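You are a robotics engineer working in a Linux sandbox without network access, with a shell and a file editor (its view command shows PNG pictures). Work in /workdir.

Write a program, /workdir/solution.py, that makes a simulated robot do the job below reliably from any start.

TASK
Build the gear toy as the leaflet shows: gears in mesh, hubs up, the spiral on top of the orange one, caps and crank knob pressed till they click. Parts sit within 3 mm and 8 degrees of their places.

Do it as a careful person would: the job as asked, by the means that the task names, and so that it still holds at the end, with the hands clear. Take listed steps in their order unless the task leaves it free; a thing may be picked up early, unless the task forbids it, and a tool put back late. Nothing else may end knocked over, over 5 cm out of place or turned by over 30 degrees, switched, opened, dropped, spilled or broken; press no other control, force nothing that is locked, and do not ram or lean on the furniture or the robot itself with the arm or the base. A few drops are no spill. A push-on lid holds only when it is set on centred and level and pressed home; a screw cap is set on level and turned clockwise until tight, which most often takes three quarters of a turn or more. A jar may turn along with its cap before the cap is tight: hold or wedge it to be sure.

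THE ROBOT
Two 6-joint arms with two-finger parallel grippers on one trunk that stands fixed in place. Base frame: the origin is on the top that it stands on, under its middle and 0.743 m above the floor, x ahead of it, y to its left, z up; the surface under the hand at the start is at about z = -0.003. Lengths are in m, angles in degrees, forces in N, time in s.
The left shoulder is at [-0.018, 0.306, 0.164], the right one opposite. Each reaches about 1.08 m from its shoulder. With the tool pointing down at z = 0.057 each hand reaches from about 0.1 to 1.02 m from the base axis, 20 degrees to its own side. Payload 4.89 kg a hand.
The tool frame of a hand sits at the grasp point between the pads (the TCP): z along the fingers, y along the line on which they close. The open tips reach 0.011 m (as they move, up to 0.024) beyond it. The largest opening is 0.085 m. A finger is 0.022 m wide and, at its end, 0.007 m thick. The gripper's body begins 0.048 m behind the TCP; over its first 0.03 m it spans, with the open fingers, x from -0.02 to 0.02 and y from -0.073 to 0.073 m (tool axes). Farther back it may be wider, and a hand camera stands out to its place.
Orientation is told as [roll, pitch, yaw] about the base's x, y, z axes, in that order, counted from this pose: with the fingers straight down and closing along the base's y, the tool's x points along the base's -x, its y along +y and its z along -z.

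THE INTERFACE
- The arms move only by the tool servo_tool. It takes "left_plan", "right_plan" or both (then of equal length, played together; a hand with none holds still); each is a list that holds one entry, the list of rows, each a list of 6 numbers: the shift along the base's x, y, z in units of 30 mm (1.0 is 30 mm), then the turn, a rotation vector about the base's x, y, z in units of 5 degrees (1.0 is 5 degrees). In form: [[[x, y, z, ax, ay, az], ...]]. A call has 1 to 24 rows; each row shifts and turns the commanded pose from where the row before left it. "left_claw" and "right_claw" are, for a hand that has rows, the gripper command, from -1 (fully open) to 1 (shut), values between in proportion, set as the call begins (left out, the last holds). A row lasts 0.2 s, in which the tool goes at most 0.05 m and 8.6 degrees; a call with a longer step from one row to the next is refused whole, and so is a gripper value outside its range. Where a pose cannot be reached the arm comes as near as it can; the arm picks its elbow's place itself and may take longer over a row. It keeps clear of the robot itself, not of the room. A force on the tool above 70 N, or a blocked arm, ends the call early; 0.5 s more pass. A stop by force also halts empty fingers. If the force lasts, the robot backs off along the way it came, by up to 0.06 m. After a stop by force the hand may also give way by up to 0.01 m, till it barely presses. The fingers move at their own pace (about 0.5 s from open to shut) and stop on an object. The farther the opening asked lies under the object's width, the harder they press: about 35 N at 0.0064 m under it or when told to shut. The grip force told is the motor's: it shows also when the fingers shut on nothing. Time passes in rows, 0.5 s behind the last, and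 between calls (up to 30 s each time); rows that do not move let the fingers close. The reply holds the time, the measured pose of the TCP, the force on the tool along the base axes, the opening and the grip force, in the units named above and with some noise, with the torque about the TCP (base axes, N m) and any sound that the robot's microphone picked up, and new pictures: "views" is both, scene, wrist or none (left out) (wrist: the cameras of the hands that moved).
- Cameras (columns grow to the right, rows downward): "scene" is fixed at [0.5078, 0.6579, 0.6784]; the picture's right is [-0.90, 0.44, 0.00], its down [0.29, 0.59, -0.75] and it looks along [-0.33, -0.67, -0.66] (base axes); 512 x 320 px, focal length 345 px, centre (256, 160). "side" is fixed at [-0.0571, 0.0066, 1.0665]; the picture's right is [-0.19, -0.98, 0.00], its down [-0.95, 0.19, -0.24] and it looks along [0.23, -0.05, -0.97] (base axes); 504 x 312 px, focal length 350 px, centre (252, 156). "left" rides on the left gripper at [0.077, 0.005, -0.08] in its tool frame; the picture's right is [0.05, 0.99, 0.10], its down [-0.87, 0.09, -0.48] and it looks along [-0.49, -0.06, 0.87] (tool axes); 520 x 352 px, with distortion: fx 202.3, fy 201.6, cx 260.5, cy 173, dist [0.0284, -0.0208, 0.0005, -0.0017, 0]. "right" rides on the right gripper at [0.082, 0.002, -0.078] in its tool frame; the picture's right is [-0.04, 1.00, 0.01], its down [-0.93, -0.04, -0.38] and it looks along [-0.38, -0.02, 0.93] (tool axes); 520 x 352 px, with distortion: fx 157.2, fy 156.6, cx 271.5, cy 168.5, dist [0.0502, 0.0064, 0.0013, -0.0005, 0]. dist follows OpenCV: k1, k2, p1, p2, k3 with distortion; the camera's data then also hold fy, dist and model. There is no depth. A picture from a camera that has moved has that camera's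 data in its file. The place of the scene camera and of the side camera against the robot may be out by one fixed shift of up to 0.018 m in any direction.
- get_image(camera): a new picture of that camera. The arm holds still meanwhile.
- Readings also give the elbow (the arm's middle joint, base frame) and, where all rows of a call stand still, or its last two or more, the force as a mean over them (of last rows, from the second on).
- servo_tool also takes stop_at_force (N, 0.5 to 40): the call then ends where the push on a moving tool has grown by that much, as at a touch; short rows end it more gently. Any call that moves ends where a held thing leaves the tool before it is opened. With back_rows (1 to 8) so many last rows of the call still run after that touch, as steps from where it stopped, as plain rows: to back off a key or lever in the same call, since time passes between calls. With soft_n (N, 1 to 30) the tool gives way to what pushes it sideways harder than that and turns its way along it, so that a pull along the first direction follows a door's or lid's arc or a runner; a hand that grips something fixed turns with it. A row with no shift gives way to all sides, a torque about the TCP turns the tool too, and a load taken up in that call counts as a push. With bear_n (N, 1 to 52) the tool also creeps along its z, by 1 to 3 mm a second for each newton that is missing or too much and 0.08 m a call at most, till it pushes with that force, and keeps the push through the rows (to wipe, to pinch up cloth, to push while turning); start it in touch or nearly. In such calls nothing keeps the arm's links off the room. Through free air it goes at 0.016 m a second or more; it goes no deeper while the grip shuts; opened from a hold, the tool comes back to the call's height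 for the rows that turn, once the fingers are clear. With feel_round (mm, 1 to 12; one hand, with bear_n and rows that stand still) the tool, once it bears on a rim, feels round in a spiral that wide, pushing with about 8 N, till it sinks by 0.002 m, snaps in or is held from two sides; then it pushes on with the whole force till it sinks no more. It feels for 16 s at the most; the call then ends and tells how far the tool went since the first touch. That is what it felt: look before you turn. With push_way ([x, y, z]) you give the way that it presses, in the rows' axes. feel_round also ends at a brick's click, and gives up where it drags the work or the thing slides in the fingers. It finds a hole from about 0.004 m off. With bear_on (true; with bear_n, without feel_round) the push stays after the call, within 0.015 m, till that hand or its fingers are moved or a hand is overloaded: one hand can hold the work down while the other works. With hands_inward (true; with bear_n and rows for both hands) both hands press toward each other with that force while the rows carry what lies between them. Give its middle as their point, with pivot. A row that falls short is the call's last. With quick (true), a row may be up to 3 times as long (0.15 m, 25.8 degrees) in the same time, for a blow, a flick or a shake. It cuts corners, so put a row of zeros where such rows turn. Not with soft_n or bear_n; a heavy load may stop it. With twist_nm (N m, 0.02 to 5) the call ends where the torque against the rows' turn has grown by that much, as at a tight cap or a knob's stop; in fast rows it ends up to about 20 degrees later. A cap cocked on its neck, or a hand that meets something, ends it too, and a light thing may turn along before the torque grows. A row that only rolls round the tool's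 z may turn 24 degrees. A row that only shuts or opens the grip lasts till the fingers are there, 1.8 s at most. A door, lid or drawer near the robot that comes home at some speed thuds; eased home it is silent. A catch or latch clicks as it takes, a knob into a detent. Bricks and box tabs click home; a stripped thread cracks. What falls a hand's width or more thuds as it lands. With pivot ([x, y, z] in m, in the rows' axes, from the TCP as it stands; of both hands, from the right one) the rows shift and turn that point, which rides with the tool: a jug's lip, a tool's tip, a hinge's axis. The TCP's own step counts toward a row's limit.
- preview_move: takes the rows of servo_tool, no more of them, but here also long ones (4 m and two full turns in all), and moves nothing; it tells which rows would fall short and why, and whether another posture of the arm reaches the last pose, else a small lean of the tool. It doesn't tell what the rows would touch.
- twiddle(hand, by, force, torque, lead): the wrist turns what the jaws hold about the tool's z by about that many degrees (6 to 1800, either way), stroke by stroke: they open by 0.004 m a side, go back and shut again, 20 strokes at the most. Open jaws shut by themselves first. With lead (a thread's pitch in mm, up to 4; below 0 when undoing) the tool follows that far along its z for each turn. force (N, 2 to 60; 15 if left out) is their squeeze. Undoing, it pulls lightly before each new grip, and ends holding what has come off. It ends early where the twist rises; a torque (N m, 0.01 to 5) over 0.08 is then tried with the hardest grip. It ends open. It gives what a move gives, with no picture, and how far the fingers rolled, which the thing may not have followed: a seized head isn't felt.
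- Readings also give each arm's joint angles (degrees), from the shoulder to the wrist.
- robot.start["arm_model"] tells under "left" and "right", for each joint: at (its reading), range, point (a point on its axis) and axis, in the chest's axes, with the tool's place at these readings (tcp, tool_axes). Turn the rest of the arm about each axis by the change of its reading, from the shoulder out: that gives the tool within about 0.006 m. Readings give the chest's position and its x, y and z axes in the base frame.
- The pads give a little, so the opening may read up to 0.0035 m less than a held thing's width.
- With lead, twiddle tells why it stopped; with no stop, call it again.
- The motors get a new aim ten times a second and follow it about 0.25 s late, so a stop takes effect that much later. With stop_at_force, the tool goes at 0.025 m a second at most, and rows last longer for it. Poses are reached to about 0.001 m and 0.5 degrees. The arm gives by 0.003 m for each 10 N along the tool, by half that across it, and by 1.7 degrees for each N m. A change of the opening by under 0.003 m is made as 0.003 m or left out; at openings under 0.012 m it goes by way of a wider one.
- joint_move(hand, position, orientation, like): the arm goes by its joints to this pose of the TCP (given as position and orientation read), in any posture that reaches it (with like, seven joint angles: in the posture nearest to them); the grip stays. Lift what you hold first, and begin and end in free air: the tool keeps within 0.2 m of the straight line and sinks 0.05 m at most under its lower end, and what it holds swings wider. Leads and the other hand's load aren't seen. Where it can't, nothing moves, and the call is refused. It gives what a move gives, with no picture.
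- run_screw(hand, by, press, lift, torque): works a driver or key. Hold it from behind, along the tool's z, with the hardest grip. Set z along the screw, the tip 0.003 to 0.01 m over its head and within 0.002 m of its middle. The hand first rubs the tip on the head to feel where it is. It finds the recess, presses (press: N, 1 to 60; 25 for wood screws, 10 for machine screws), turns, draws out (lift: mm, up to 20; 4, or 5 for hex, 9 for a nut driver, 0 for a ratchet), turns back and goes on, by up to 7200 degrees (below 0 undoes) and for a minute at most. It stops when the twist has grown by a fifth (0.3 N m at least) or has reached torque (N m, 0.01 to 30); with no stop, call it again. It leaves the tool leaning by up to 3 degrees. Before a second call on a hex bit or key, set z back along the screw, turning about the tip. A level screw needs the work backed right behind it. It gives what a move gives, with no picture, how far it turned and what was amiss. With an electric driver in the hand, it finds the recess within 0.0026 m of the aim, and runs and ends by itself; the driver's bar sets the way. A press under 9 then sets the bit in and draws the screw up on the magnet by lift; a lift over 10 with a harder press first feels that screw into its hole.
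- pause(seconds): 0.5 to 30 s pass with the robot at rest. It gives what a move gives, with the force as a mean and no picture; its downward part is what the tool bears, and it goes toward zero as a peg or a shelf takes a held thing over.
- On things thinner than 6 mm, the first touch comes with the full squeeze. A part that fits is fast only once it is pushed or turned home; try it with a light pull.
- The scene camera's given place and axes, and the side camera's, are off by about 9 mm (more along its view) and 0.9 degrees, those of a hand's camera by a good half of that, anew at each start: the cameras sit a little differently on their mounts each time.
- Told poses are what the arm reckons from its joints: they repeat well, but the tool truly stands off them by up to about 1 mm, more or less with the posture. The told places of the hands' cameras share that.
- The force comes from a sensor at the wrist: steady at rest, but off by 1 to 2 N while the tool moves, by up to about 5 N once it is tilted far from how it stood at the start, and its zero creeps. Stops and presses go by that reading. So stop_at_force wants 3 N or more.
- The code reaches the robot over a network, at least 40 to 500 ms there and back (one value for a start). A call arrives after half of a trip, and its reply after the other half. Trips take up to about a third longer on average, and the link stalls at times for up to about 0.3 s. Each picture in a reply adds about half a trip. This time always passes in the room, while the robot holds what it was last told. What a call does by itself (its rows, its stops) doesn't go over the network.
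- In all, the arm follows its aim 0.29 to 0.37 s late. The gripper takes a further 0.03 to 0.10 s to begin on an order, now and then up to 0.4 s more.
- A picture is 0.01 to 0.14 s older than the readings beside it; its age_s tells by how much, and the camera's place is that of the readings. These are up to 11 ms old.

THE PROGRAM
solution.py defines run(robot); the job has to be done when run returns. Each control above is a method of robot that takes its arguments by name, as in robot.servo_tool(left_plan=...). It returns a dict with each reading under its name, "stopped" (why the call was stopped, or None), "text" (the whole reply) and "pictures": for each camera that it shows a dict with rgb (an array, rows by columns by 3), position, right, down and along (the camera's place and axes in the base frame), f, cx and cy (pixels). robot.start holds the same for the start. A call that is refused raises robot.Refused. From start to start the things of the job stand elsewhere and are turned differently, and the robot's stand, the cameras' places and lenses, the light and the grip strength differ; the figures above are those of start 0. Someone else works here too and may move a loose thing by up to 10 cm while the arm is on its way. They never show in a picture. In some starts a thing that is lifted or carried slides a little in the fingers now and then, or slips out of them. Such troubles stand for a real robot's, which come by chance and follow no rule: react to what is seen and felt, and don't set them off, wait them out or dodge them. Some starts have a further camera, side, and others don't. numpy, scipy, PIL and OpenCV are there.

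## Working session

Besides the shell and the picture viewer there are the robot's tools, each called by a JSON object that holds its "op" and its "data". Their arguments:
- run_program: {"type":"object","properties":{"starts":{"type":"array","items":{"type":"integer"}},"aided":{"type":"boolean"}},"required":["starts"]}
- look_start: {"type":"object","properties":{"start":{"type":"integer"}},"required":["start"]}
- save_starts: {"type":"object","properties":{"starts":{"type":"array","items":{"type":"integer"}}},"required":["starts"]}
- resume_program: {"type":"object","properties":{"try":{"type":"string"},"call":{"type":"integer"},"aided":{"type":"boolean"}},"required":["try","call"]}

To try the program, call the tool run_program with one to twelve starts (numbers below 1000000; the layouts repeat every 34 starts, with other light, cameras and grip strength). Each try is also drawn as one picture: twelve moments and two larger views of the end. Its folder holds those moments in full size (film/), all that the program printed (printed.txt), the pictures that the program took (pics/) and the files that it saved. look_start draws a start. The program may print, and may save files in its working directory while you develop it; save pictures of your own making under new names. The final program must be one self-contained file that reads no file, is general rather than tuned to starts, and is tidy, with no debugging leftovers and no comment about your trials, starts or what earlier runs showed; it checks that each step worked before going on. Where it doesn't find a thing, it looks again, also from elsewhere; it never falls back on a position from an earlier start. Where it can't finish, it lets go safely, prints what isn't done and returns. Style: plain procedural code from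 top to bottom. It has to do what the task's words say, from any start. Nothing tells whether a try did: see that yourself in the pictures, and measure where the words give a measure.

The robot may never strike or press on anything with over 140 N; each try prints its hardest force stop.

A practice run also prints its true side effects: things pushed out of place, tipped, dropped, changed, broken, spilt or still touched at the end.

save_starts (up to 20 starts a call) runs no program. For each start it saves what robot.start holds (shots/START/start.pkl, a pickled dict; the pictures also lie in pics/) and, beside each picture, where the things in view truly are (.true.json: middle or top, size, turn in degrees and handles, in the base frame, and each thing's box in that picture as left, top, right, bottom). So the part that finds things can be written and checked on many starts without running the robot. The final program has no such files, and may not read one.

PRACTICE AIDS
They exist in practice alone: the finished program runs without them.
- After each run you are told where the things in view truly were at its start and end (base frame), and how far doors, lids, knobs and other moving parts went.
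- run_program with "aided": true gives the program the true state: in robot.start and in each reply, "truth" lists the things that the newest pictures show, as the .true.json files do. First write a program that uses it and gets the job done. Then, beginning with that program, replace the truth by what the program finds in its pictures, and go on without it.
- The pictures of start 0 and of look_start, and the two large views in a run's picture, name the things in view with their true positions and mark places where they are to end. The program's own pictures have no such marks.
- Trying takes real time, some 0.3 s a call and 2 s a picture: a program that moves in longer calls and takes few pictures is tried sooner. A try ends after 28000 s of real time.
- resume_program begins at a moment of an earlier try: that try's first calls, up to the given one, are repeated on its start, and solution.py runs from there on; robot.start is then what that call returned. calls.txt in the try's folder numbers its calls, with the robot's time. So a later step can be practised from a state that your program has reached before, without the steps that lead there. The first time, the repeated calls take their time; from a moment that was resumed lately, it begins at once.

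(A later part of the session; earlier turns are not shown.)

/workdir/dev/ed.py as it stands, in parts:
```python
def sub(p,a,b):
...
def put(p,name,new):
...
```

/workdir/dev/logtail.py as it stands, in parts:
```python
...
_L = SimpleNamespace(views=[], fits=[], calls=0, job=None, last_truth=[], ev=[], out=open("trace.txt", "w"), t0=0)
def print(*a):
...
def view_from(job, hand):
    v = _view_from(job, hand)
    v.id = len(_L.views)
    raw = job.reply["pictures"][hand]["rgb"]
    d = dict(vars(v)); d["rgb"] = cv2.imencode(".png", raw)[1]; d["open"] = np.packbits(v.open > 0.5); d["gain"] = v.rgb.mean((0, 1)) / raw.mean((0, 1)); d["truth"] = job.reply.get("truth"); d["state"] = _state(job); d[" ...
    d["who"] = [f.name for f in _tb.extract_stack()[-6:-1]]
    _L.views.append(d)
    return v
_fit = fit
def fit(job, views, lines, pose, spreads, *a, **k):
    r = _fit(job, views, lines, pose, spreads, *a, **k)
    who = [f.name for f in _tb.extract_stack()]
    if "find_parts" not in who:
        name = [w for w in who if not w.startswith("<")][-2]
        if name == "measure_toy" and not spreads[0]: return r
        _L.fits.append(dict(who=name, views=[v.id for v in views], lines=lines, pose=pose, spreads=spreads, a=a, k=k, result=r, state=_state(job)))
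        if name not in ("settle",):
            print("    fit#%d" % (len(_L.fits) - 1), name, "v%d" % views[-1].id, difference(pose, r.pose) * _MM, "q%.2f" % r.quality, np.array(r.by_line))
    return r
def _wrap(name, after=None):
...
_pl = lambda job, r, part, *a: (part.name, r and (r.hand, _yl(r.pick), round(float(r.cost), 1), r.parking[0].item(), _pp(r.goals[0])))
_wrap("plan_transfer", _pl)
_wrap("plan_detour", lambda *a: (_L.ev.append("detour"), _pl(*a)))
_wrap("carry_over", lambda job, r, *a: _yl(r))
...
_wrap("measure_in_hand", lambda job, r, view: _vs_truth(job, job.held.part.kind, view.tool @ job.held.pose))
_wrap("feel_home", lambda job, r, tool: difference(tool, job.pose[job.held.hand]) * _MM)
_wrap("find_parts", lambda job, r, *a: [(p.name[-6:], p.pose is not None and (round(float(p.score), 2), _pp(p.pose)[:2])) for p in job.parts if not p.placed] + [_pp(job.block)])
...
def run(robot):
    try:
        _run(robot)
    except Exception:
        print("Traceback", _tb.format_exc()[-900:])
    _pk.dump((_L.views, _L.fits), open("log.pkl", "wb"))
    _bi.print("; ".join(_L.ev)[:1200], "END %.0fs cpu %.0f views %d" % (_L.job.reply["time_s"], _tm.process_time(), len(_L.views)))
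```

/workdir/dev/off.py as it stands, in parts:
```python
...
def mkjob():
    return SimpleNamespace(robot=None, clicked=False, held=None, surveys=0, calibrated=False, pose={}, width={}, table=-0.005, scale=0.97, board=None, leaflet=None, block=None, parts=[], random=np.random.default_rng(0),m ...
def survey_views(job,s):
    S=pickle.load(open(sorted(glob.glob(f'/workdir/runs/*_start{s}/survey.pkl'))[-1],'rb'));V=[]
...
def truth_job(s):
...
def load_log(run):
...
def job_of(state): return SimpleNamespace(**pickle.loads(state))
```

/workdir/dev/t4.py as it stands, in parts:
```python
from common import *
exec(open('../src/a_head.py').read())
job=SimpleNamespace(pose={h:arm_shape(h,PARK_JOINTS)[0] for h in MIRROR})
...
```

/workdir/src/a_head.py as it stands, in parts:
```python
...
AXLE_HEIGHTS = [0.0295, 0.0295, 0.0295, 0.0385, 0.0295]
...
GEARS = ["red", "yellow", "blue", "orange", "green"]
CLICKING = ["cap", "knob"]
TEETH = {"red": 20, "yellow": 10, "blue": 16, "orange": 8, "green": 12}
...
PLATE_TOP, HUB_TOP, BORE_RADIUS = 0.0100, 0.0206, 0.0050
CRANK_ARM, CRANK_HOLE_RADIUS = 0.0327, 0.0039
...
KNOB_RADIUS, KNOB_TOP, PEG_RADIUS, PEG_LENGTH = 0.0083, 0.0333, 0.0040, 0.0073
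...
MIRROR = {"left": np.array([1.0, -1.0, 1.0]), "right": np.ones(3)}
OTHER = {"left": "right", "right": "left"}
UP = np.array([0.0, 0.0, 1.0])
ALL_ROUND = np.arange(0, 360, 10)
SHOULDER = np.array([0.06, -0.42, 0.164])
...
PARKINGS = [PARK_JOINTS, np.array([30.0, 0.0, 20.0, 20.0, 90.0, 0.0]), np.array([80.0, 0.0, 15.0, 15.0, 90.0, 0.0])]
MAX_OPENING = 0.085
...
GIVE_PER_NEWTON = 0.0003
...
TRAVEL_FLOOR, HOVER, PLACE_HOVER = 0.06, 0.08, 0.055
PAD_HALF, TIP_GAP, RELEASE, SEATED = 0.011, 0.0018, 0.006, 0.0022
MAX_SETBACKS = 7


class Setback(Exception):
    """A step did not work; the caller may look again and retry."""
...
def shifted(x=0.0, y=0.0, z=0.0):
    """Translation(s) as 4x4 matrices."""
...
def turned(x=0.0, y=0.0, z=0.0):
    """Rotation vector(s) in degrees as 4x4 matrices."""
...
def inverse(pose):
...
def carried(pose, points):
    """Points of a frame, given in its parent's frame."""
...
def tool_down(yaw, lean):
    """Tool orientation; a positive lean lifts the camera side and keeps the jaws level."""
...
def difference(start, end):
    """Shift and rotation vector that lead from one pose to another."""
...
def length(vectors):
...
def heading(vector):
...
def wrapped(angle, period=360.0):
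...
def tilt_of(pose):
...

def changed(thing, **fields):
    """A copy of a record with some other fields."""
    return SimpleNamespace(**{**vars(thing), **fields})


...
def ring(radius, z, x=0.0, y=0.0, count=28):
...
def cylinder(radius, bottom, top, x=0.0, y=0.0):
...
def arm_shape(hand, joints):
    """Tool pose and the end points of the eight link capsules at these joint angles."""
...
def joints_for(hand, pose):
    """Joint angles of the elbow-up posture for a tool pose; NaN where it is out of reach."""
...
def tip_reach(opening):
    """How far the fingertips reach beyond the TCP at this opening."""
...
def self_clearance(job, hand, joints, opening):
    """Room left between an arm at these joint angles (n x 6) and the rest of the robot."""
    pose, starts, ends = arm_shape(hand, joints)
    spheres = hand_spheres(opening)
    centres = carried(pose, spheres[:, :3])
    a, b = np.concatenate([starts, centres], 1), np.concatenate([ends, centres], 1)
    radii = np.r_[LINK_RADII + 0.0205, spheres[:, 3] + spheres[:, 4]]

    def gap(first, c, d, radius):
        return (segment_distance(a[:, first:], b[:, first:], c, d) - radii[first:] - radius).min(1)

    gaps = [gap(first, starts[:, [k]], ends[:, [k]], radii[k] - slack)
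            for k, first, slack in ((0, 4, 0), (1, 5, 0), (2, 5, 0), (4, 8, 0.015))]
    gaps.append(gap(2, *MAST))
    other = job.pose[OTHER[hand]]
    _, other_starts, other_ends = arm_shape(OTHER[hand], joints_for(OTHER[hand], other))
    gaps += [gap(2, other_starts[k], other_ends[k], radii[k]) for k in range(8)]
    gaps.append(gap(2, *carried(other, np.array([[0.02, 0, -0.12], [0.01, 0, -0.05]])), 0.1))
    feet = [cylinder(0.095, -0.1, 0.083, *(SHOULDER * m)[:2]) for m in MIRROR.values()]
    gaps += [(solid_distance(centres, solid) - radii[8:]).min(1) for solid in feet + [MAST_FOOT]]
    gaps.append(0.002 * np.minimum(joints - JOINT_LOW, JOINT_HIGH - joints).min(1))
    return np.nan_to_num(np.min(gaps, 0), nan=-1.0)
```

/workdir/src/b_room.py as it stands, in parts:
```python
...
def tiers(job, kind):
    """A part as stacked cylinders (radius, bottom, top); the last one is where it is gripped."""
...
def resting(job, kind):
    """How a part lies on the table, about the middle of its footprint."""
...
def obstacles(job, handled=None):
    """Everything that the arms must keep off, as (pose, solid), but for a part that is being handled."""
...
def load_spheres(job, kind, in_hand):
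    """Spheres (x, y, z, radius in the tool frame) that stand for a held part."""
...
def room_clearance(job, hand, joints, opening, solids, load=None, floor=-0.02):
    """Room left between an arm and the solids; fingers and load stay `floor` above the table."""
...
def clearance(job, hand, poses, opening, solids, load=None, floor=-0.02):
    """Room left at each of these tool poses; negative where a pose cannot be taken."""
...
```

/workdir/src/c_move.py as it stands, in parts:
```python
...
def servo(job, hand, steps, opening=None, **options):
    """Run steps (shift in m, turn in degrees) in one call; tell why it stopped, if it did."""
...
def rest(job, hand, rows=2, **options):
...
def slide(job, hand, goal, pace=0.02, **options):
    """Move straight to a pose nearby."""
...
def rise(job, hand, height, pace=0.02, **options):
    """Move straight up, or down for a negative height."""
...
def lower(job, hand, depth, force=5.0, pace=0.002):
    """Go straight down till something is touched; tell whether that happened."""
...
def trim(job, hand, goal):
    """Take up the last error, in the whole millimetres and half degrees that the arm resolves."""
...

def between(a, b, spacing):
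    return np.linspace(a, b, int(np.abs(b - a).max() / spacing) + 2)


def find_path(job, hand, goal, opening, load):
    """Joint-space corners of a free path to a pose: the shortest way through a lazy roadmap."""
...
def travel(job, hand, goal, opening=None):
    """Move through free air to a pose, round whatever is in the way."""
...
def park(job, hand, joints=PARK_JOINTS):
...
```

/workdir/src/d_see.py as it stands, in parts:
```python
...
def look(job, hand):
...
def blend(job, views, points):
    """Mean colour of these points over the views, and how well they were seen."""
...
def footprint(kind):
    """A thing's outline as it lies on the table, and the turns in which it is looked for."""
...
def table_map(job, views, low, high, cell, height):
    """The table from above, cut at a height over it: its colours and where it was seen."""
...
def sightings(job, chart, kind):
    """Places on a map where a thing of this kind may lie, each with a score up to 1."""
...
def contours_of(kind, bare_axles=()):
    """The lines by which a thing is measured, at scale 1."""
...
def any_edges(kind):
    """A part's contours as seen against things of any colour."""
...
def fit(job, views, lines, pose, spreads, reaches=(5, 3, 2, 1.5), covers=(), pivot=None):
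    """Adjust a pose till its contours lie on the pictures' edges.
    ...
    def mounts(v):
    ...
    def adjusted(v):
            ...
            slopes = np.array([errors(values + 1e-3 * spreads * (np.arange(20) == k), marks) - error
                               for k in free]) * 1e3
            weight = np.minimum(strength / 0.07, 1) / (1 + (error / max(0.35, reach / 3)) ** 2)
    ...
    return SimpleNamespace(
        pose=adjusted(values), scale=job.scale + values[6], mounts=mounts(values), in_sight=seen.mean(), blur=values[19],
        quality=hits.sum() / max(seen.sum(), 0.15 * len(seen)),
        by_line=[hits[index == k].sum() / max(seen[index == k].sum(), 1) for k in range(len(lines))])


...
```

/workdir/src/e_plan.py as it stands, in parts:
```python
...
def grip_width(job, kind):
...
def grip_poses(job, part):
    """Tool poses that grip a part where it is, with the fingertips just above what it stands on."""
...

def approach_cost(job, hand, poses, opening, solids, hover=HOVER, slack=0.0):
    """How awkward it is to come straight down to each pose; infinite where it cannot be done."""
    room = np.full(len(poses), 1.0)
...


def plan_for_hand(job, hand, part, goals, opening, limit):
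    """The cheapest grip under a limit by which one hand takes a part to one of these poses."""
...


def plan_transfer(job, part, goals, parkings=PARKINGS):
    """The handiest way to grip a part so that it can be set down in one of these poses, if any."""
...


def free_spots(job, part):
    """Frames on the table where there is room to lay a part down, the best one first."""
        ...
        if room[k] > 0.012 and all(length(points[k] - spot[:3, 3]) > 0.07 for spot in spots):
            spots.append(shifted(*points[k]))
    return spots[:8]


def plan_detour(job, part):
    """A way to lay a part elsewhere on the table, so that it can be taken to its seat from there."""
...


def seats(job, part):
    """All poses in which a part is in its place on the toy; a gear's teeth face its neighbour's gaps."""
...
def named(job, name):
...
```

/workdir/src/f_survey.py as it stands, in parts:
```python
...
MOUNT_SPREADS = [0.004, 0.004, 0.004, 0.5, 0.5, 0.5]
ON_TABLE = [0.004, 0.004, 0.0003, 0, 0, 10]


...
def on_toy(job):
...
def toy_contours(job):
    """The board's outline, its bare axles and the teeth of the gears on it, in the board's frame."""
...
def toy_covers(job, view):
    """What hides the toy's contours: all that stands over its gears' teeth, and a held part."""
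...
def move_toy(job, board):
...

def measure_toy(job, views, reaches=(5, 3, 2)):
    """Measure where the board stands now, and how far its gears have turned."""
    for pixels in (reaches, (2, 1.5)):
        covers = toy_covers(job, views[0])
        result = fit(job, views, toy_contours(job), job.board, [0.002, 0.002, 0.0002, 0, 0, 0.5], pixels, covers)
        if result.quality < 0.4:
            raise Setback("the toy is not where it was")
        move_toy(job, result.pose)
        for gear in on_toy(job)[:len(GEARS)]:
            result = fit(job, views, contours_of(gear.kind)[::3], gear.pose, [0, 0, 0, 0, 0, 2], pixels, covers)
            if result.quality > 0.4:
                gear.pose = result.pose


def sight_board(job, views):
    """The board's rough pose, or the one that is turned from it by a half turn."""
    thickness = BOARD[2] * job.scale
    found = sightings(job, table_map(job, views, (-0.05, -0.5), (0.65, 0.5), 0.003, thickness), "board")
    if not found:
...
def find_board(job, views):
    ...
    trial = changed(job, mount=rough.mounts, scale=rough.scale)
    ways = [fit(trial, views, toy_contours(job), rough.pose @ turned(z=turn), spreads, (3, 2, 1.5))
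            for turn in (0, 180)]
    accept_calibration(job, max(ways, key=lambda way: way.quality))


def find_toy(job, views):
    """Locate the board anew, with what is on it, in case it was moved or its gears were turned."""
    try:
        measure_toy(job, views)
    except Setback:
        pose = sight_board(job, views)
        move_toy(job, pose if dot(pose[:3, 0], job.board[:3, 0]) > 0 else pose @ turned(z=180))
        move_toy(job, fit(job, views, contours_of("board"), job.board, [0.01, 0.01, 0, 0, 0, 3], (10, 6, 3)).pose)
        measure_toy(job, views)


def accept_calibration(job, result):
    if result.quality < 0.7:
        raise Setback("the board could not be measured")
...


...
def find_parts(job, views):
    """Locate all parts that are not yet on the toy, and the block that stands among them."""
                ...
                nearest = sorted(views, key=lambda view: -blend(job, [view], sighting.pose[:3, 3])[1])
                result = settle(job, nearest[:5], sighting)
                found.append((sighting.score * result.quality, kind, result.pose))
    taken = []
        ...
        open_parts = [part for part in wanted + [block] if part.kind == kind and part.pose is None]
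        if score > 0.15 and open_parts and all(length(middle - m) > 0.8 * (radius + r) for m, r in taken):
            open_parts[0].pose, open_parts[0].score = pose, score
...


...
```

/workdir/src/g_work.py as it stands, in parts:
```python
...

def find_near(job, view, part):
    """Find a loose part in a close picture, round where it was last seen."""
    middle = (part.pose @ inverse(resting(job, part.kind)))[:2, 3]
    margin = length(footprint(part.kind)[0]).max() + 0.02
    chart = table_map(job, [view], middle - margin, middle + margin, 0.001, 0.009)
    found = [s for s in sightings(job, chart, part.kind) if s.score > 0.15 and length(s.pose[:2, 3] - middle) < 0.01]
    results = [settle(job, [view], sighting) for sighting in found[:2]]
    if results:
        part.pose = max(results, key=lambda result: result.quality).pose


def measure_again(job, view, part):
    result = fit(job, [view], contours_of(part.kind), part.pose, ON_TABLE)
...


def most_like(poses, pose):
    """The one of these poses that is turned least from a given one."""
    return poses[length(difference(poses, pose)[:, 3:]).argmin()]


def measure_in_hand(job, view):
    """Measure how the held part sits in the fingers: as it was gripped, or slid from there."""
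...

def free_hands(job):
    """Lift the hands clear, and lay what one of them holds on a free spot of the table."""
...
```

```bash
cd /workdir/dev; cat > p1.py <<'E'
from ed import *
# --- head
sub('a_head.py','''    feet = [cylinder(0.095, -0.1, 0.083, *(SHOULDER * m)[:2]) for m in MIRROR.values()]''',
'''    feet = [cylinder(radius, bottom, 0.083, *(SHOULDER * m)[:2])
            for m in MIRROR.values() for radius, bottom in ((0.08, -0.1), (0.095, 0.02))]''')
sub('a_head.py','UP = np.array([0.0, 0.0, 1.0])\n','UP, DOWN = np.array([0.0, 0.0, 1.0]), [0, 0, -1]\n')
sub('a_head.py','MAX_SETBACKS = 7\n','LEAST_QUALITY = {**dict.fromkeys(GEARS, 0.28), "disc": 0.52, "cap": 0.3, "knob": 0.35}\nMAX_SETBACKS = 7\n')
# --- see
sub('d_see.py','''        pose=adjusted(values), scale=job.scale + values[6], mounts=mounts(values), in_sight=seen.mean(), blur=values[19],
        quality=hits.sum() / max(seen.sum(), 0.15 * len(seen)),
        by_line=[hits[index == k].sum() / max(seen[index == k].sum(), 1) for k in range(len(lines))])
''','''        pose=adjusted(values), scale=job.scale + values[6], mounts=mounts(values), hidden=seen.mean() < 0.12,
        quality=hits.sum() / max(seen.sum(), 0.12 * len(seen)), evidence=(hits - 0.2 * seen).sum(),
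        inner_quality=hits[index > 0].sum() / max(seen[index > 0].sum(), 1))


def best_fit(job, views, lines, poses, spreads, **options):
    """The fit with the most evidence that is reached from any of these poses."""
    return max((fit(job, views, lines, pose, spreads, **options) for pose in poses), key=lambda found: found.evidence)
''')
# --- plan
put('e_plan.py','approach_cost','''
def approach_cost(job, hand, poses, opening, solids, hover, slack):
    """How awkward it is to come straight down to each pose; infinite where it cannot be done."""
    room = np.full(len(poses), 1.0)
    for height, floor in ((0, -0.02), (hover / 2, -0.02), (hover, 0.02)):
        alive = room > 0
        room[alive] = np.minimum(room[alive], slack + clearance(
            job, hand, shifted(z=height) @ poses[alive], opening, solids, floor=floor))
    lean = 180 - tilt_of(poses)
    cost = (lean / np.where(poses[:, 2, 0] < 0, 20, 30) + (lean / 65) ** 4 + 0.006 / (np.maximum(room, 0) + 0.002)
            + np.abs(joints_for(hand, poses)[:, 5]) / 600 + length(poses[:, :3, 3] - SHOULDER * MIRROR[hand]))
    return np.where(room > 0, cost, np.inf)
''')
put('e_plan.py','plan_for_hand','''
def ways_to_grip(job, part, slack=0.0, parkings=PARKINGS):
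    """All grips on a part that a hand can come down to, the handiest first; setbacks shuffle them."""
    picks, ways = grip_poses(job, part), []
    for rank, parking in enumerate(parkings):
        for hand in MIRROR:
            scene = changed(job, pose={OTHER[hand]: arm_shape(OTHER[hand], parking)[0]})
            left = picks
            for spare, penalty in ((0.011, 0), (RELEASE, 1)):
                opening = grip_width(job, part.kind) + spare
                costs = approach_cost(scene, hand, left, opening, obstacles(job, part), HOVER, slack)
                costs += penalty + 2 * rank + 0.4 * part.setbacks * job.random.random(len(costs))
                ways += [SimpleNamespace(cost=cost, hand=hand, parking=parking, scene=scene, opening=opening, pick=pose)
                         for cost, pose in zip(costs, left) if np.isfinite(cost)]
                left = left[np.isinf(costs)]
    return sorted(ways, key=lambda way: way.cost)
''')
put('e_plan.py','plan_transfer','''
def plan_transfer(job, part, ways, goals, slack=0.0):
    """The handiest of these grips by which a part can be set down in one of these poses, if any."""
    best, limit, tried = None, np.inf, set()
    solids, opening = obstacles(job, part), grip_width(job, part.kind) + RELEASE
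    for way in ways:
        in_part = inverse(part.pose) @ way.pick
        slant = (way.hand, *way.parking, *in_part[2].round(3))
        if way.cost + 0.6 + (180 - tilt_of(goals[0] @ in_part)) / 30 >= limit or slant in tried:
            continue
        if len(goals) >= len(ALL_ROUND):
            tried.add(slant)
        total = way.cost + approach_cost(way.scene, way.hand, goals @ in_part, opening, solids, PLACE_HOVER,
                                         min(slack, 0.002)).min()
        if total < limit:
            best, limit = changed(way, cost=total, goals=goals), total
    return best
''')
sub('e_plan.py','spots.append(shifted(*points[k]))','spots.append(shifted(x[k], y[k], job.table))')
put('e_plan.py','plan_detour','''
def plan_detour(job, part, ways):
    """A way to lay a part elsewhere on the table, so that it can be taken to its seat from there."""
    for spot in free_spots(job, part) if ways else []:
        best, limit = None, np.inf
        for pose in spot @ turned(z=ALL_ROUND[::3]) @ resting(job, part.kind):
            moved = changed(part, pose=pose)
            onward = plan_transfer(job, moved, ways_to_grip(job, moved, parkings=PARKINGS[:1]), seats(job, part))
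            if onward is not None and onward.cost < limit:
                plan = plan_transfer(job, part, ways, pose[None])
                if plan is not None:
                    best, limit = plan, onward.cost
        if best is not None:
            return best
    return None
''')
# --- survey
put('f_survey.py','measure_toy','''
def measure_toy(job, views, reaches=(5, 3, 2)):
    """Measure where the board stands now, and how far its gears have turned."""
    board, gears = job.board, on_toy(job)[:len(GEARS)]
    for pixels in (reaches, (2, 1.5)):
        covers = toy_covers(job, views[0])
        result = fit(job, views, toy_contours(job), job.board, [0.002, 0.002, 0.0001, 0, 0, 0.5], pixels, covers)
        if result.hidden:
            return
        move_toy(job, result.pose)
        for gear in gears:
            turn = fit(job, views, contours_of(gear.kind)[::3], gear.pose, ON_AXLE, pixels, covers)
            if turn.quality > LEAST_QUALITY[gear.kind]:
                gear.pose = turn.pose
    if result.inner_quality < 0.27:
        move_toy(job, board)
        raise Setback("the toy is not where it was")
''')
put('f_survey.py','find_toy','''
def find_toy(job, views):
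    """Locate the board anew, with what is on it, in case it was moved or its gears were turned."""
    sighted = most_like(sight_board(job, views) @ turned(z=[0, 180]), job.board)
    move_toy(job, best_fit(job, views, toy_contours(job)[:1], [job.board, sighted], [0.01, 0.01, 0, 0, 0, 3],
                           reaches=(10, 6, 3, 2)).pose)
    for gear in on_toy(job)[:len(GEARS)]:
        turn = best_fit(job, views, contours_of(gear.kind)[:1], gear.pose @ phases(gear.kind), ON_AXLE,
                        reaches=(2, 1.5), covers=toy_covers(job, views[0]))
        gear.pose = turn_to_hole(job, views, turn.pose) if gear.kind == "red" else turn.pose
    measure_toy(job, views, (3, 2))
''')
sub('f_survey.py','ON_TABLE = [0.004, 0.004, 0.0003, 0, 0, 10]\n','ON_TABLE, ON_AXLE = [0.004, 0.004, 0.0003, 0, 0, 10], [0, 0, 0, 0, 0, 3]\n')
sub('f_survey.py','''    ways = [fit(trial, views, toy_contours(job), rough.pose @ turned(z=turn), spreads, (3, 2, 1.5))
            for turn in (0, 180)]
    accept_calibration(job, max(ways, key=lambda way: way.quality))''','''    accept_calibration(job, best_fit(trial, views, toy_contours(job), rough.pose @ turned(z=[0, 180]), spreads,
                                     reaches=(3, 2, 1.5)))''')
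sub('f_survey.py','if result.quality < 0.7:','if result.quality < 0.45 or result.inner_quality < 0.35:')
put('f_survey.py','settle','''
def phases(kind):
    """Turns about a thing's axis, from one of which a fit reaches the way that it is turned."""
    if kind in TEETH:
        return turned(z=np.array([0, -120, 120]) / TEETH[kind])
    return turned(z=np.arange(0, 180, 30) if kind == "disc" else [0])


def turn_to_hole(job, views, pose):
    """The red gear's pose, turned by whole teeth to where its crank hole shows, if it does."""
    turns = pose @ turned(z=np.arange(TEETH["red"]) * 360 / TEETH["red"])
    spots = np.array([ring(r, PLATE_TOP, CRANK_ARM, count=12) for r in (0.002, 0.006)]) * job.scale
    light, weight = blend(job, views, carried(turns[:, None], spots))
    inner, outer = np.log(np.median(light.sum(-1), -1) + 0.01).T
    darkest = np.argsort((inner - outer) * (weight.min((1, 2)) > 0.3))[:4]
    hole = best_fit(job, views, contours_of("red")[3:], turns[darkest], np.zeros(6), reaches=[1.5])
    return hole.pose if hole.quality > 0.25 else pose


def settle(job, views, kind, poses):
    """Measure a thing that lies roughly in one of these poses, turned any way about its axis."""
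    lines = contours_of(kind)
    if kind == "disc":
        poses = best_fit(job, views, lines[:1], poses, ON_TABLE).pose[None]
    best = best_fit(job, views, lines[:3], np.concatenate(poses[:, None] @ phases(kind)), ON_TABLE)
    return changed(best, pose=turn_to_hole(job, views, best.pose)) if kind == "red" else best
''')
sub('f_survey.py','''                result = settle(job, nearest[:5], sighting)
''','''                poses = sighting.pose @ turned(z=[0, 180] if kind == "knob" else [0]) @ resting(job, kind)
                result = settle(job, nearest[:5], kind, poses)
''')
sub('f_survey.py','found.append((sighting.score * result.quality, kind, result.pose))','found.append((sighting.score * result.quality / LEAST_QUALITY.get(kind, 0.35), kind, result.pose))')
sub('f_survey.py','if score > 0.15 and open_parts','if score > 0.3 and open_parts')
put('g_work.py','find_near','''
def find_near(job, view, part):
    """Find a loose part in a close picture, round where it was last seen."""
    middle = (part.pose @ inverse(resting(job, part.kind)))[:2, 3]
    margin = length(footprint(part.kind)[0]).max() + 0.02
    chart = table_map(job, [view], middle - margin, middle + margin, 0.001, 0.009)
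    shifts = [sighting.pose[:2, 3] - middle for sighting in sightings(job, chart, part.kind)[:2]]
    poses = [part.pose] + [shifted(*shift) @ part.pose for shift in shifts if length(shift) < 0.01]
    part.pose = settle(job, [view], part.kind, np.array(poses)).pose
''')
put('g_work.py','most_like','')
sub('a_head.py','''def changed(thing''','''def most_like(poses, pose):
    """The one of these poses that is turned least from a given one."""
    return poses[length(difference(poses, pose)[:, 3:]).argmin()]


def changed(thing''')
E
python p1.py; cat > t17.py <<'E'
# replay find_parts on the first survey and find_near on every pick view
from off import *
np.set_printoptions(precision=2,suppress=True,linewidth=220)
def err(job,kind,P,T):
    T=[t for t in T if kind in t['name']]
    if not T: return -1,0
    t_=tiers(job,kind);c=carried(P,UP[None]*(t_[0][1]+t_[-1][2])/2)[0];t=min(T,key=lambda t:length(t['centre']-c))
    per={'red':360,'disc':180,'cap':1e-3,'knob':360}.get(kind) or 360/TEETH[kind]
    return length((c-t['centre'])[:2])*1e3,wrapped(heading(P[:,2 if kind=='knob' else 0])-t['yaw'],per)
for run in sys.argv[1:]:
    V,F=load_log(run);n=next(k for k in range(len(V)) if 'pick' in V[k].who);job=job_of(V[n].state);vs=[V[k] for k in range(n)];T=sum([v.truth for v in vs],[])
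    found=find_parts(job,vs)
    print(run,'survey',' '.join('%s %.1f/%.1f/%.0f'%(p.kind[:3],p.score,*err(job,p.kind,p.pose,T)) if p.pose is not None else p.kind+' NONE' for p in job.parts))
    print('   false',sorted([(round(float(s),2),k) for s,k,P in found if k!='block' and err(job,k,P,T)[0]>8])[::-1][:4],'block',[round(float(s),2) for s,k,P in found if k=='block'])
    o=[]
    for k in range(n,len(V)):
        v=V[k]
        if v.who[-2]=='pick' and V[k-1].who[-2]!='pick':
            job=job_of(v.state);p=next(p for p in job.parts if not p.done);find_near(job,v,p);r=fit(job,[v],contours_of(p.kind),p.pose,ON_TABLE)
            o.append('%s %.2f/%.1f/%.0f'%(p.kind[:3],r.quality,*err(job,p.kind,r.pose,v.truth)))
    print('   near',' '.join(o))
E
(python t17.py 014_start{0,2,16} > o1.txt & python t17.py 014_start{21,25,33} > o2.txt; wait; cat o1.txt o2.txt)
```

```text
014_start0 survey red 1.2/1.0/0 yel 0.9/1.3/-1 blu 0.8/0.5/-0 ora 1.2/2.2/0 gre 1.1/2.0/1 dis 0.6/1.5/3 cap 2.2/0.8/-0 cap 2.2/1.9/0 cap 2.1/1.7/0 cap 1.9/0.9/-0 cap 1.9/1.0/-0 kno 1.5/1.1/-0
   false [(0.5, 'knob'), (0.35, 'knob'), (0.27, 'yellow'), (0.2, 'orange')] block [0.82, 0.32, 0.06]
   near red 0.60/1.0/0 yel 0.56/1.2/-0 blu 0.62/0.7/-0 ora 0.65/0.7/0 gre 0.57/1.1/0 dis 0.82/1.3/-0 cap 0.91/0.7/0 cap 0.85/0.9/-0 cap 0.83/0.5/-0 cap 0.81/0.9/-0 cap 0.83/1.0/0 cap 0.91/1.2/0 kno 0.81/1.1/-0 kno 0.86/0.7/90
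014_start2 survey red 1.1/0.4/-0 yel 1.3/1.0/-0 blu 1.3/0.6/-1 ora 1.3/0.7/-1 gre 1.4/0.7/-0 dis 1.1/0.7/6 cap 2.0/0.5/-0 cap 1.9/0.6/-0 cap 1.9/0.5/-0 cap 1.9/0.8/0 cap 1.7/1.8/0 kno 1.4/1.7/0
   false [(0.42, 'knob'), (0.39, 'knob'), (0.29, 'yellow'), (0.26, 'cap')] block [0.91, 0.43, 0.1]
   near red 0.57/0.5/-0 red 0.55/0.3/0 yel 0.64/0.5/0 blu 0.57/1.1/-0 ora 0.52/0.5/-0 gre 0.48/0.6/-1 dis 0.85/1.1/5 cap 0.90/0.8/0 cap 0.92/0.9/0 cap 0.87/1.0/0 cap 0.68/1.4/-0 cap 0.71/0.4/-0 kno 0.82/0.8/0 kno 0.90/0.8/-90
014_start16 survey red 0.6/1.9/0 yel 1.0/2.5/-0 blu 0.3/7.1/11 ora 1.1/0.6/-1 gre 1.3/1.7/-0 dis 0.6/0.9/8 cap 2.3/0.9/-0 cap 2.1/0.7/0 cap 2.0/0.2/0 cap 1.9/1.2/-0 cap 1.8/1.5/-0 kno 1.4/0.9/-0
   false [(0.24, 'knob'), (0.21, 'yellow'), (0.21, 'cap'), (0.19, 'yellow')] block [0.76, 0.22, 0.21]
   near red 0.47/0.8/0 yel 0.59/1.4/0 blu 0.43/0.9/0 ora 0.60/0.4/0 gre 0.53/1.6/-0 dis 0.75/0.1/3 cap 0.94/1.2/-0 cap 0.93/0.4/0 cap 0.65/1.2/0 cap 0.92/0.3/-0 cap 0.94/0.9/-0 kno 0.72/1.1/0 kno 0.86/0.3/-89
014_start21 survey red 1.0/0.3/0 yel 1.3/0.3/-0 blu 0.9/0.2/-0 ora 1.3/0.1/-0 gre 0.7/0.6/-0 dis 0.8/0.3/5 cap 2.1/0.3/0 cap 2.1/0.3/-0 cap 2.1/0.4/0 cap 1.8/0.3/-0 cap 1.7/0.5/-0 kno 1.2/0.7/0
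   false [(0.39, 'knob'), (0.22, 'yellow'), (0.21, 'knob'), (0.15, 'cap')] block [0.73, 0.22, 0.12]
   near red 0.45/0.3/0 yel 0.64/0.3/-0 blu 0.41/0.5/-0 ora 0.61/0.7/0 gre 0.55/0.5/-0 dis 0.75/0.2/3
014_start25 survey red 1.1/1.7/-0 yel 1.3/1.5/0 blu 0.8/2.3/-0 ora 1.3/1.1/-1 gre 0.9/2.0/1 dis 0.8/2.1/8 cap 2.0/1.7/0 cap 1.9/1.5/-0 cap 1.6/1.8/-0 cap 1.5/1.4/-0 cap 1.3/1.6/0 kno 1.1/1.1/-0
   false [(0.41, 'knob'), (0.38, 'knob'), (0.26, 'yellow'), (0.26, 'orange')] block [0.76, 0.15, 0.27]
   near red 0.52/1.0/-0 yel 0.59/0.7/0 blu 0.49/0.8/-0 ora 0.56/0.5/1 gre 0.45/0.4/0 dis 0.82/0.6/7 cap 0.83/0.3/0 cap 0.78/0.4/-0 cap 0.76/0.2/0 cap 0.88/0.7/0 cap 0.73/0.6/0
014_start33 survey red 1.1/0.2/-0 yel 1.2/0.4/0 blu 1.2/0.6/1 ora 1.4/0.8/0 gre 0.9/0.4/0 dis 0.8/0.5/2 cap 2.4/0.5/0 cap 2.4/0.4/-0 cap 2.3/0.8/0 cap 2.3/0.4/0 cap 2.2/0.1/-0 kno 1.3/0.6/-0
   false [(0.36, 'yellow'), (0.3, 'cap'), (0.29, 'cap'), (0.27, 'knob')] block [1.02, 0.29, 0.2]
   near red 0.54/0.3/-0 yel 0.58/0.5/0 blu 0.53/0.2/1 ora 0.54/1.3/0 gre 0.46/0.2/0 dis 0.82/0.5/5 cap 0.93/0.5/-0 cap 0.76/0.2/-0 cap 0.89/0.1/-0 cap 0.87/0.5/-0 cap 0.74/0.2/0 kno 0.66/0.5/0 kno 0.78/0.4/-90 kno 0.76/0.3/90 kno 0.67/1.2/-91 kno 0.66/0.7/-90 kno 0.77/0.6/-90 kno 0.66/0.8/-90 kno 0.68/0.5/-90
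```

```bash
cd /workdir/dev; cat > p1.py <<'E'
from ed import *
sub('f_survey.py','if score > 0.3 and open_parts','if score > 0.2 and open_parts')
s=open('/workdir/src/g_work.py').read()
a=s.index('def measure_again');b=s.index('def free_hands')
new='''
def convincing(part, result):
    """Whether a fit shows a part; poor pictures are borne with more, the more often it went wrong."""
    return result.quality > LEAST_QUALITY[part.kind] * max(0.93 ** part.setbacks, 0.75)


def measure_again(job, view, part):
    result = fit(job, [view], contours_of(part.kind), part.pose, ON_TABLE)
    if not convincing(part, result):
        raise Setback("the %s is not where it was" % part.name)
    part.pose = result.pose


def measure_in_hand(job, view):
    """Measure how the held part sits in the fingers: as it was gripped, or slid from there."""
    part = job.held.part
    lines, pose = any_edges(part.kind), view.tool @ job.held.pose
    steady = fit(job, [view], lines, pose, [0.001, 0.001, 0, 0, 0, 2], (3, 2, 1.5))
    if steady.hidden:
        return
    slid = fit(job, [view], lines, pose, [0.004, 0.0005, 0.004, 0, 8, 4], (12, 8, 5, 3, 2, 1.5),
               pivot=view.tool @ shifted(z=0.015))
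    result = slid if slid.quality > steady.quality + 0.16 else steady
    if not convincing(part, result):
        raise Setback("the %s has shifted in the fingers" % part.name)
    job.held.pose = inverse(view.tool) @ result.pose


def pick(job, part, plan):
    hand = plan.hand
    park(job, OTHER[hand], plan.parking)
    travel(job, hand, shifted(z=HOVER) @ plan.pick, plan.opening)
    view = look(job, hand)
    find_near(job, view, part)
    measure_again(job, view, part)
    if slide(job, hand, shifted(z=0.025) @ most_like(grip_poses(job, part), plan.pick), 0.005, stop_at_force=6):
        raise Setback("the hand met something over the " + part.name)
    measure_again(job, look(job, hand), part)
    trim(job, hand, shifted(z=0.025) @ most_like(grip_poses(job, part), plan.pick))
    if lower(job, hand, 0.025, pace=0.004):
        raise Setback("the fingers met something on the way to the " + part.name)
    rest(job, hand, 3, opening=0)
    if abs(job.width[hand] - grip_width(job, part.kind)) > 0.004:
        raise Setback("the fingers missed the " + part.name)
    in_hand = inverse(job.pose[hand]) @ part.pose
    in_hand[1, 3] = 0
    job.held = SimpleNamespace(hand=hand, part=part, width=job.width[hand], pose=in_hand)
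    part.pose = None
    rise(job, hand, HOVER, 0.015)
    measure_in_hand(job, look(job, hand))


# ---------------------------------------------------------------- placing

def carry_over(job, goals):
    """Carry the held part over the handiest of these poses; give the tool pose that sets it there."""
    held = job.held
    tools = goals @ inverse(held.pose)
    for slack in SLACKS:
        costs = approach_cost(job, held.hand, tools, held.width + RELEASE, obstacles(job), PLACE_HOVER, slack)
        if np.isfinite(costs.min()):
            travel(job, held.hand, shifted(z=PLACE_HOVER) @ tools[costs.argmin()])
            return tools[costs.argmin()]
    raise Setback("there is no room to set the %s down" % held.part.name)


def let_go(job):
    hand, width, job.held = job.held.hand, job.held.width, None
    rest(job, hand, 3, opening=min(width + RELEASE, MAX_OPENING))
    rise(job, hand, PLACE_HOVER, 0.012)


def lay_down(job, goals):
    """Lay the held part on the table."""
    hand, part = job.held.hand, job.held.part
    carry_over(job, goals)
    lower(job, hand, PLACE_HOVER + 0.006, 4, 0.003)
    part.pose = most_like(goals, job.pose[hand] @ job.held.pose)
    let_go(job)


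def aim_at_seat(job, tool):
    """Look at the toy and the held part; give the tool pose that brings the two together."""
    view = look(job, job.held.hand)
    measure_in_hand(job, view)
    measure_toy(job, [view])
    return most_like(seats(job, job.held.part) @ inverse(job.held.pose), tool)


def slip_onto_axle(job, tool):
    """Lower the held part down its axle, feeling for the way where it catches."""
    hand, part = job.held.hand, job.held.part
    for attempt in range(5):
        lower(job, hand, gap_to(job, hand, tool) + 0.003, 8 if attempt else 5)
        if gap_to(job, hand, tool) < SEATED or job.clicked:
            return
        if attempt and part.kind in TEETH and gap_to(job, hand, tool) < PLATE_TOP + SEATED:
            sway = 70 / TEETH[part.kind] * np.sin(np.linspace(0, 2 * np.pi, 17))
            wiggle(job, np.outer(sway, UP), 4)
        elif attempt:
            bear(job, hand, 10, feel_round=2 + attempt)
    raise Setback("the %s does not go onto its axle" % part.name)


def wiggle(job, turns, force):
    """Bear down on the held part while it goes through these turns about its lower end."""
    hand = job.held.hand
    end = job.pose[hand] @ job.held.pose @ shifted(z=tiers(job, job.held.part.kind)[0][1])
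    steps = np.diff(turns, axis=0)
    bear(job, hand, force, np.c_[0 * steps, steps], pivot=(end[:3, 3] - job.pose[hand][:3, 3]).tolist())


def touch_height(job, hand, above):
    """The hand's height at which what it holds bears on the thing below this pose."""
    rise(job, hand, max(-gap_to(job, hand, above), 0), 0.005)
    trim(job, hand, above)
    lower(job, hand, 0.014, 4)
    bear(job, hand, 6)
    return job.pose[hand][2, 3]


def start_peg(job, above):
    """Find the crank hole, where the knob's peg sinks lower than beside it, and rock the peg in."""
    hand = job.held.hand
    beside = touch_height(job, hand, shifted(*0.005 * named(job, "red").pose[:3, 0]) @ above)
    for offset in np.r_[[np.zeros(3)], ring(0.002, 0, count=6), ring(0.004, 0, count=10)]:
        if touch_height(job, hand, shifted(*offset) @ above) < beside - 0.0006:
            wiggle(job, np.r_[[np.zeros(3)], ring(3, 0, count=8), ring(3, 0, count=8), [np.zeros(3)]], 12)
            return
    raise Setback("the knob does not find its hole")


def place(job):
    """Set the held part on the toy and let go; a cap is pushed home with the fingers if it goes."""
    hand, part = job.held.hand, job.held.part
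    tool = aim_at_seat(job, carry_over(job, seats(job, part)))
    if part.kind == "knob":
        entry = PEG_LENGTH * job.scale + 0.005
    else:
        entry = job.board[2, 3] + AXLE_HEIGHTS[part.axle] * job.scale - seats(job, part)[0, 2, 3] + 0.005
    slide(job, hand, shifted(z=entry) @ tool, 0.005, stop_at_force=6)
    tool = aim_at_seat(job, tool)
    poise(job, hand, shifted(z=entry) @ tool)
    if part.kind == "knob":
        start_peg(job, shifted(z=entry) @ tool)
    else:
        slip_onto_axle(job, tool)
        dragged = difference(tool, job.pose[hand])[:2]
        if length(dragged) > 0.002:
            move_toy(job, shifted(*0.7 * dragged) @ job.board)
    for force in (15, 25):
        if part.kind == "cap" and not job.clicked:
            bear(job, hand, force)
    rise(job, hand, GIVE_PER_NEWTON * max(job.reply[hand + "_ft_force"][2] - job.idle_force - 2, 0), 0.002)
    part.pose, part.placed = most_like(seats(job, part), job.pose[hand] @ job.held.pose), True
    part.fast = job.clicked or part.kind not in CLICKING
    let_go(job)
    if part.fast:
        check_seated(job, [look(job, hand)], part)


def check_seated(job, views, part):
    """See that a part lies flat on its seat, and note how it is turned."""
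    measure_toy(job, views, (8, 5, 3))
    result = best_fit(job, views, any_edges(part.kind), part.pose @ phases(part.kind), [0.001, 0.001, 0.001, 0, 0, 4],
                      reaches=(3, 2, 1.5))
    error = difference(part.pose, result.pose)
    if part.kind not in CLICKING and not (convincing(part, result) and length(error[:3]) < 0.003):
        raise Setback("the %s does not sit in its place" % part.name)
    part.pose, part.done = part.pose @ turned(z=error[5]), True


def press(job, part):
    """Press a cap or the knob with shut fingertips till it clicks or stands home under a firm push."""
    tools = part.pose @ shifted(z=tiers(job, part.kind)[-1][2]) @ tool_down(ALL_ROUND, 0) @ shifted(z=-tip_reach(0))
    for hand in sorted(MIRROR, key=lambda side: length(difference(job.pose[side], part.pose)[:3])):
        park(job, OTHER[hand])
        costs = approach_cost(job, hand, tools, 0, obstacles(job, part), PLACE_HOVER, 0.003)
        if np.isfinite(costs.min()):
            break
    else:
        raise Setback("there is no room to press the " + part.name)
    on_top = inverse(part.pose) @ tools[costs.argmin()]
    travel(job, hand, shifted(z=0.03) @ part.pose @ on_top, 0)
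    measure_toy(job, [look(job, hand)], (8, 5, 3))
    tool = part.pose @ on_top
    poise(job, hand, shifted(z=0.03) @ tool)
    if lower(job, hand, 0.034, 4):
        for force in (10, 20, 30, 40, 52, 52):
            if not job.clicked:
                bear(job, hand, force, np.zeros((2, 6)) + difference(job.pose[hand], tool) * [0.5, 0.5, 0, 0, 0, 0])
    gap = gap_to(job, hand, tool)
    rise(job, hand, PLACE_HOVER)
    part.done = job.clicked or abs(gap) < 0.0012
    if not part.done:
        part.placed = 0 < gap < 0.005
        raise Setback("the %s did not click home" % part.name)


# ---------------------------------------------------------------- the job

def install(job, part):
    """Take a part one stage on: to a handier spot if need be, onto the toy, or home."""
    if part.placed and part.kind in CLICKING:
        press(job, part)
        return
    twins = [other for other in job.parts if other.kind == part.kind and not other.placed and other.pose is not None]
    if not twins:
        raise Setback("the %s was not found" % part.name)
    for slack in SLACKS:
        for twin in twins:
            part.pose, twin.pose = twin.pose, part.pose
            ways = ways_to_grip(job, part, slack)
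            plan = plan_transfer(job, part, ways, seats(job, part), slack)
            if plan is not None:
                pick(job, part, plan)
                place(job)
                return
        plan = plan_detour(job, part, ways)
        if plan is not None:
            pick(job, part, plan)
            lay_down(job, plan.goals)
            return
    raise Setback("the %s cannot be gripped where it lies" % part.name)


'''.lstrip('\n')
open('/workdir/src/g_work.py','w').write(s[:a]+new+s[b:])
sub('g_work.py','clicked=False, held=None,','held=None,\n        clicked=False, idle_force=0.0,')
sub('a_head.py','MAX_SETBACKS = 7\n','SLACKS = (0.0, 0.005, 0.012)\nMAX_SETBACKS = 7\n')
sub('c_move.py','''def between(''','''def poise(job, hand, goal):
    """Stand exactly at a pose in free air, and from here on feel for a push and listen for a click."""
    trim(job, hand, goal)
    job.idle_force, job.clicked = job.reply[hand + "_ft_force"][2], False


def bear(job, hand, force, steps=np.zeros((2, 6)), **options):
    """Push down with a force, all through these steps and a little longer."""
    servo(job, hand, np.r_[steps, np.zeros((4, 6))], bear_n=float(np.clip(force + job.idle_force, 1, 52)),
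          push_way=DOWN, **options)


def gap_to(job, hand, tool):
    """How far a hand stands above a tool pose."""
    return job.pose[hand][2, 3] - tool[2, 3]


def between(''')
L='/workdir/dev/logtail.py'
sub(L,'"q%.2f" % r.quality, np.array(r.by_line))','"q%.2f in%.2f" % (r.quality, r.inner_quality), "HIDDEN" * bool(r.hidden))')
sub(L,'''        name = [w for w in who if not w.startswith("<")][-2]
''','''        name = [w for w in who if not w.startswith("<") and w != "best_fit"][-2]
''')
sub(L,'if name not in ("settle",):','if name not in ("settle", "turn_to_hole"):')
sub(L,'_wrap("feel_home",','_wrap("touch_height", lambda job, r, *a: round(r * 1e3, 1))\n_wrap("slip_onto_axle",')
sub(L,'''_wrap("plan_detour", lambda *a: (_L.ev.append("detour"), _pl(*a)))''','''_wrap("plan_detour", lambda *a: (a[1] and _L.ev.append("detour"), _pl(*a)))''')
sub(L,'''    _L.views.append(d)
''','''    _L.views.append(d)
    if job.held is not None and d["truth"]:
        T = [t for t in d["truth"] if job.held.part.kind in t["name"]]
        if T:
            t = min(T, key=lambda t: length(t["centre"] - v.tool[:3, 3])); c = carried(inverse(v.tool), np.array([t["centre"]]))[0] * 1e3
            if length(c - getattr(job.held, "c", c)) > 2: print("! slid", job.held.part.kind, (c - job.held.c).round(), t["tilt"])
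            job.held.c = c
''')
sub(L,'''    _pk.dump((_L.views''','''    _pk.dump((_L.views''')
E
python p1.py; cat > t10.py <<'E'
from off import *
L=lambda T:int(round(np.degrees(np.arcsin(T[2,0]))))
for s in eval(sys.argv[1]):
    job=truth_job(s);t=time.time();o=[]
    def path(hand,goal,op,load=None):
        try: find_path(job,hand,goal,op,load)
        except Setback: o.append('NOPATH')
        job.pose[hand]=goal
    for p in job.parts:
        G=seats(job,p)
        if p.pose is None: p.pose=G[0];continue
        pl=None
        for stage in range(2):
          for slack in SLACKS:
            ways=ways_to_grip(job,p,slack);pl=plan_transfer(job,p,ways,G,slack)
            if pl: break
            d=plan_detour(job,p,ways)
            if d: o.append(f"DETOUR {d.hand[0]}{L(d.pick)} s{slack} c{d.cost:.1f}");p.pose=d.goals[0];break
          if pl or not d: break
        if not pl: o.append(f"{p.kind}{p.pose[:2,3].round(2)}:NONE");p.pose=G[0];continue
        r=[i for i,q in enumerate(PARKINGS) if q is pl.parking][0]
        if r or slack or pl.cost>4.5 or p.kind=='knob': o.append(f"{p.kind}:{pl.hand[0]}{L(pl.pick)} p{r} s{slack*1e3:.0f} c{pl.cost:.1f}")
        path(OTHER[pl.hand],arm_shape(OTHER[pl.hand],pl.parking)[0],.03);path(pl.hand,shifted(z=HOVER)@pl.pick,pl.opening)
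        ih=inverse(pl.pick)@p.pose;p.pose=None;T=G@inverse(ih);c=approach_cost(job,pl.hand,T,pl.opening-.005,obstacles(job),PLACE_HOVER,.002)
        path(pl.hand,shifted(z=PLACE_HOVER)@T[c.argmin()],pl.opening-.011,load_spheres(job,p.kind,ih))
        p.pose=G[0]
    print(s,round(time.time()-t),' | '.join(o),flush=True)
E
(python t10.py "range(0,34,2)" > o1.txt 2>&1 & python t10.py "range(1,34,2)" > o2.txt 2>&1; wait; sort -n o1.txt o2.txt); cd ..; ./build.sh dev
```

```text
0 27 cap:l-30 p0 s0 c6.5 | knob:l45 p0 s0 c6.6 | NOPATH
1 22 knob:l40 p0 s0 c6.9
2 31 DETOUR l0 s0.0 c2.3 | knob:r55 p0 s0 c5.9
3 20 knob:r50 p0 s0 c6.0
4 25 knob:r50 p0 s0 c6.1
5 36 DETOUR l0 s0.0 c4.2 | knob:r55 p0 s0 c6.1
6 25 orange:r40 p0 s0 c5.3 | knob:r35 p0 s0 c7.1
7 23 cap:l30 p0 s0 c4.6 | knob:l35 p0 s0 c8.1
8 26 DETOUR r45 s0.0 c5.9 | knob:r55 p0 s0 c5.9
9 21 knob:r50 p1 s0 c8.1
10 22 cap:l50 p0 s12 c7.5 | knob:l-35 p1 s0 c9.1
11 22 knob:r50 p0 s0 c6.1
12 22 disc:r40 p0 s0 c4.7 | knob:r55 p0 s0 c5.9
13 21 knob:l45 p0 s0 c6.6
14 31 DETOUR r0 s0.0 c1.9 | knob:r55 p0 s0 c6.1
15 23 knob:r45 p0 s0 c6.2
16 20 knob:l-35 p0 s0 c7.2
17 30 DETOUR r-25 s0.0 c4.4 | knob:l55 p0 s0 c6.1
18 28 DETOUR r0 s0.0 c1.5 | knob:r55 p0 s0 c5.9
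19 21 knob:l45 p0 s0 c6.3
20 19 knob:r45 p0 s0 c6.1
21 19 knob:r50 p1 s0 c8.7
22 20 knob:r45 p0 s0 c6.7
23 24 DETOUR l0 s0.0 c1.8 | knob:l55 p0 s0 c6.1
24 19 knob:r35 p0 s0 c7.1
25 24 orange:l40 p0 s0 c6.8 | DETOUR r50 s0.0 c8.2 | knob:l55 p0 s0 c6.0
26 29 DETOUR l0 s0.0 c1.8 | knob:l55 p0 s0 c6.0
27 27 DETOUR l0 s0.0 c1.7 | knob:l55 p0 s0 c6.1
28 20 knob:r50 p0 s0 c5.9
29 24 knob:r55 p0 s0 c5.9
30 20 knob:l-40 p0 s0 c6.7
31 25 DETOUR l0 s0.0 c1.9 | knob:l55 p0 s0 c6.1
32 20 knob:r50 p0 s0 c6.1
33 20 knob:l40 p2 s0 c10.8
1727 solution.py
```

```bash
cd /workdir/dev; cat > t16.py <<'E'
from off import *
np.set_printoptions(precision=1,suppress=True,linewidth=200)
job=truth_job(0)
for p in job.parts[:-1]: p.pose=seats(job,p)[0]
p=job.parts[-1];G=seats(job,p);pl=plan_transfer(job,p,ways_to_grip(job,p),G)
def rep(job,hand,P,op,load=None):
    J=joints_for(hand,shifted(z=[0,.02,.04,.1,.2,.3])@P);print(np.c_[J,self_clearance(job,hand,J,op)*1e3,room_clearance(job,hand,J,op,obstacles(job),load,TRAVEL_FLOOR)*1e3])
rep(job,pl.hand,shifted(z=HOVER)@pl.pick,pl.opening)
ih=inverse(pl.pick)@p.pose;p.pose=None;T=G@inverse(ih);c=approach_cost(job,pl.hand,T,pl.opening-.005,obstacles(job),PLACE_HOVER,.002)
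g=shifted(z=PLACE_HOVER)@T[c.argmin()];rep(job,pl.hand,g,.017)
for k in range(6):
    job.pose[pl.hand]=shifted(z=HOVER)@pl.pick;t=time.time()
    try: print(len(find_path(job,pl.hand,g,.017,load_spheres(job,'knob',ih))),time.time()-t)
    except Setback: print('none',time.time()-t)
job=truth_job(10)
part=min([p for p in job.parts if p.kind=='cap'],key=lambda p:length(p.pose[:2,3]-[.16,.393]))
P=most_like(grip_poses(job,part),tool_down(-20,50));rep(job,'left',P,.026);rep(job,'right',P,.026)
E
python t16.py
```

```text
[[   70.2    60.     35.4    55.4   112.5   -24.5    17.1    21.5]
 [   70.2    59.7    33.1    52.8   112.5   -24.5    16.9    29. ]
 [   70.2    59.6    30.4    50.    112.5   -24.5    20.1    29. ]
 [   70.2    61.4    18.1    39.4   112.5   -24.5    -6.7    29. ]
 [   70.2     nan     nan     nan   112.5   -24.5 -1000.  -1000. ]
 [   70.2     nan     nan     nan   112.5   -24.5 -1000.  -1000. ]]
[[ 68.5   8.7 121.1 101.6 126.6 132.   41.3  18.6]
 [ 68.5   6.8 119.7  98.3 126.6 132.   41.3  23. ]
 [ 68.5   5.  118.2  94.9 126.6 132.   41.2  29. ]
 [ 68.5   0.8 112.7  85.2 126.6 132.   41.1  29. ]
 [ 68.5  -3.1 101.2  69.9 126.6 132.   40.7  29. ]
 [ 68.5  -3.3  86.8  55.2 126.6 132.   40.4  29. ]]
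2 0.09003329277038574
2 0.0895380973815918
2 0.08949089050292969
2 0.08960819244384766
2 0.08941221237182617
2 0.0893852710723877
[[ -8.1   0.5 149.4 103.5 111.2 -19.   -5.4 -58.7]
 [ -8.1  -3.8 148.1  97.8 111.2 -19.  -11.3 -38.7]
 [ -8.1  -7.8 146.6  92.4 111.2 -19.  -11.3 -18.7]
 [ -8.1 -16.9 141.2  77.9 111.2 -19.    2.2  30. ]
 [ -8.1 -24.8 129.6  58.3 111.2 -19.    3.1  30. ]
 [ -8.1 -26.8 115.8  42.6 111.2 -19.   48.6  30. ]]
[[ 59.4  56.2  64.8 108.6  41.2  73.7  -5.4 -58.7]
 [ 59.4  54.7  64.4 106.7  41.2  73.7 -11.3 -38.7]
 [ 59.4  53.3  63.9 104.8  41.2  73.7 -11.3 -18.7]
 [ 59.4  49.6  61.5  98.6  41.2  73.7   3.2  30. ]
 [ 59.4  45.4  54.   86.9  41.2  73.7   5.3  30. ]
 [ 59.4  44.6  40.6  72.8  41.2  73.7 -51.2  30. ]]
```

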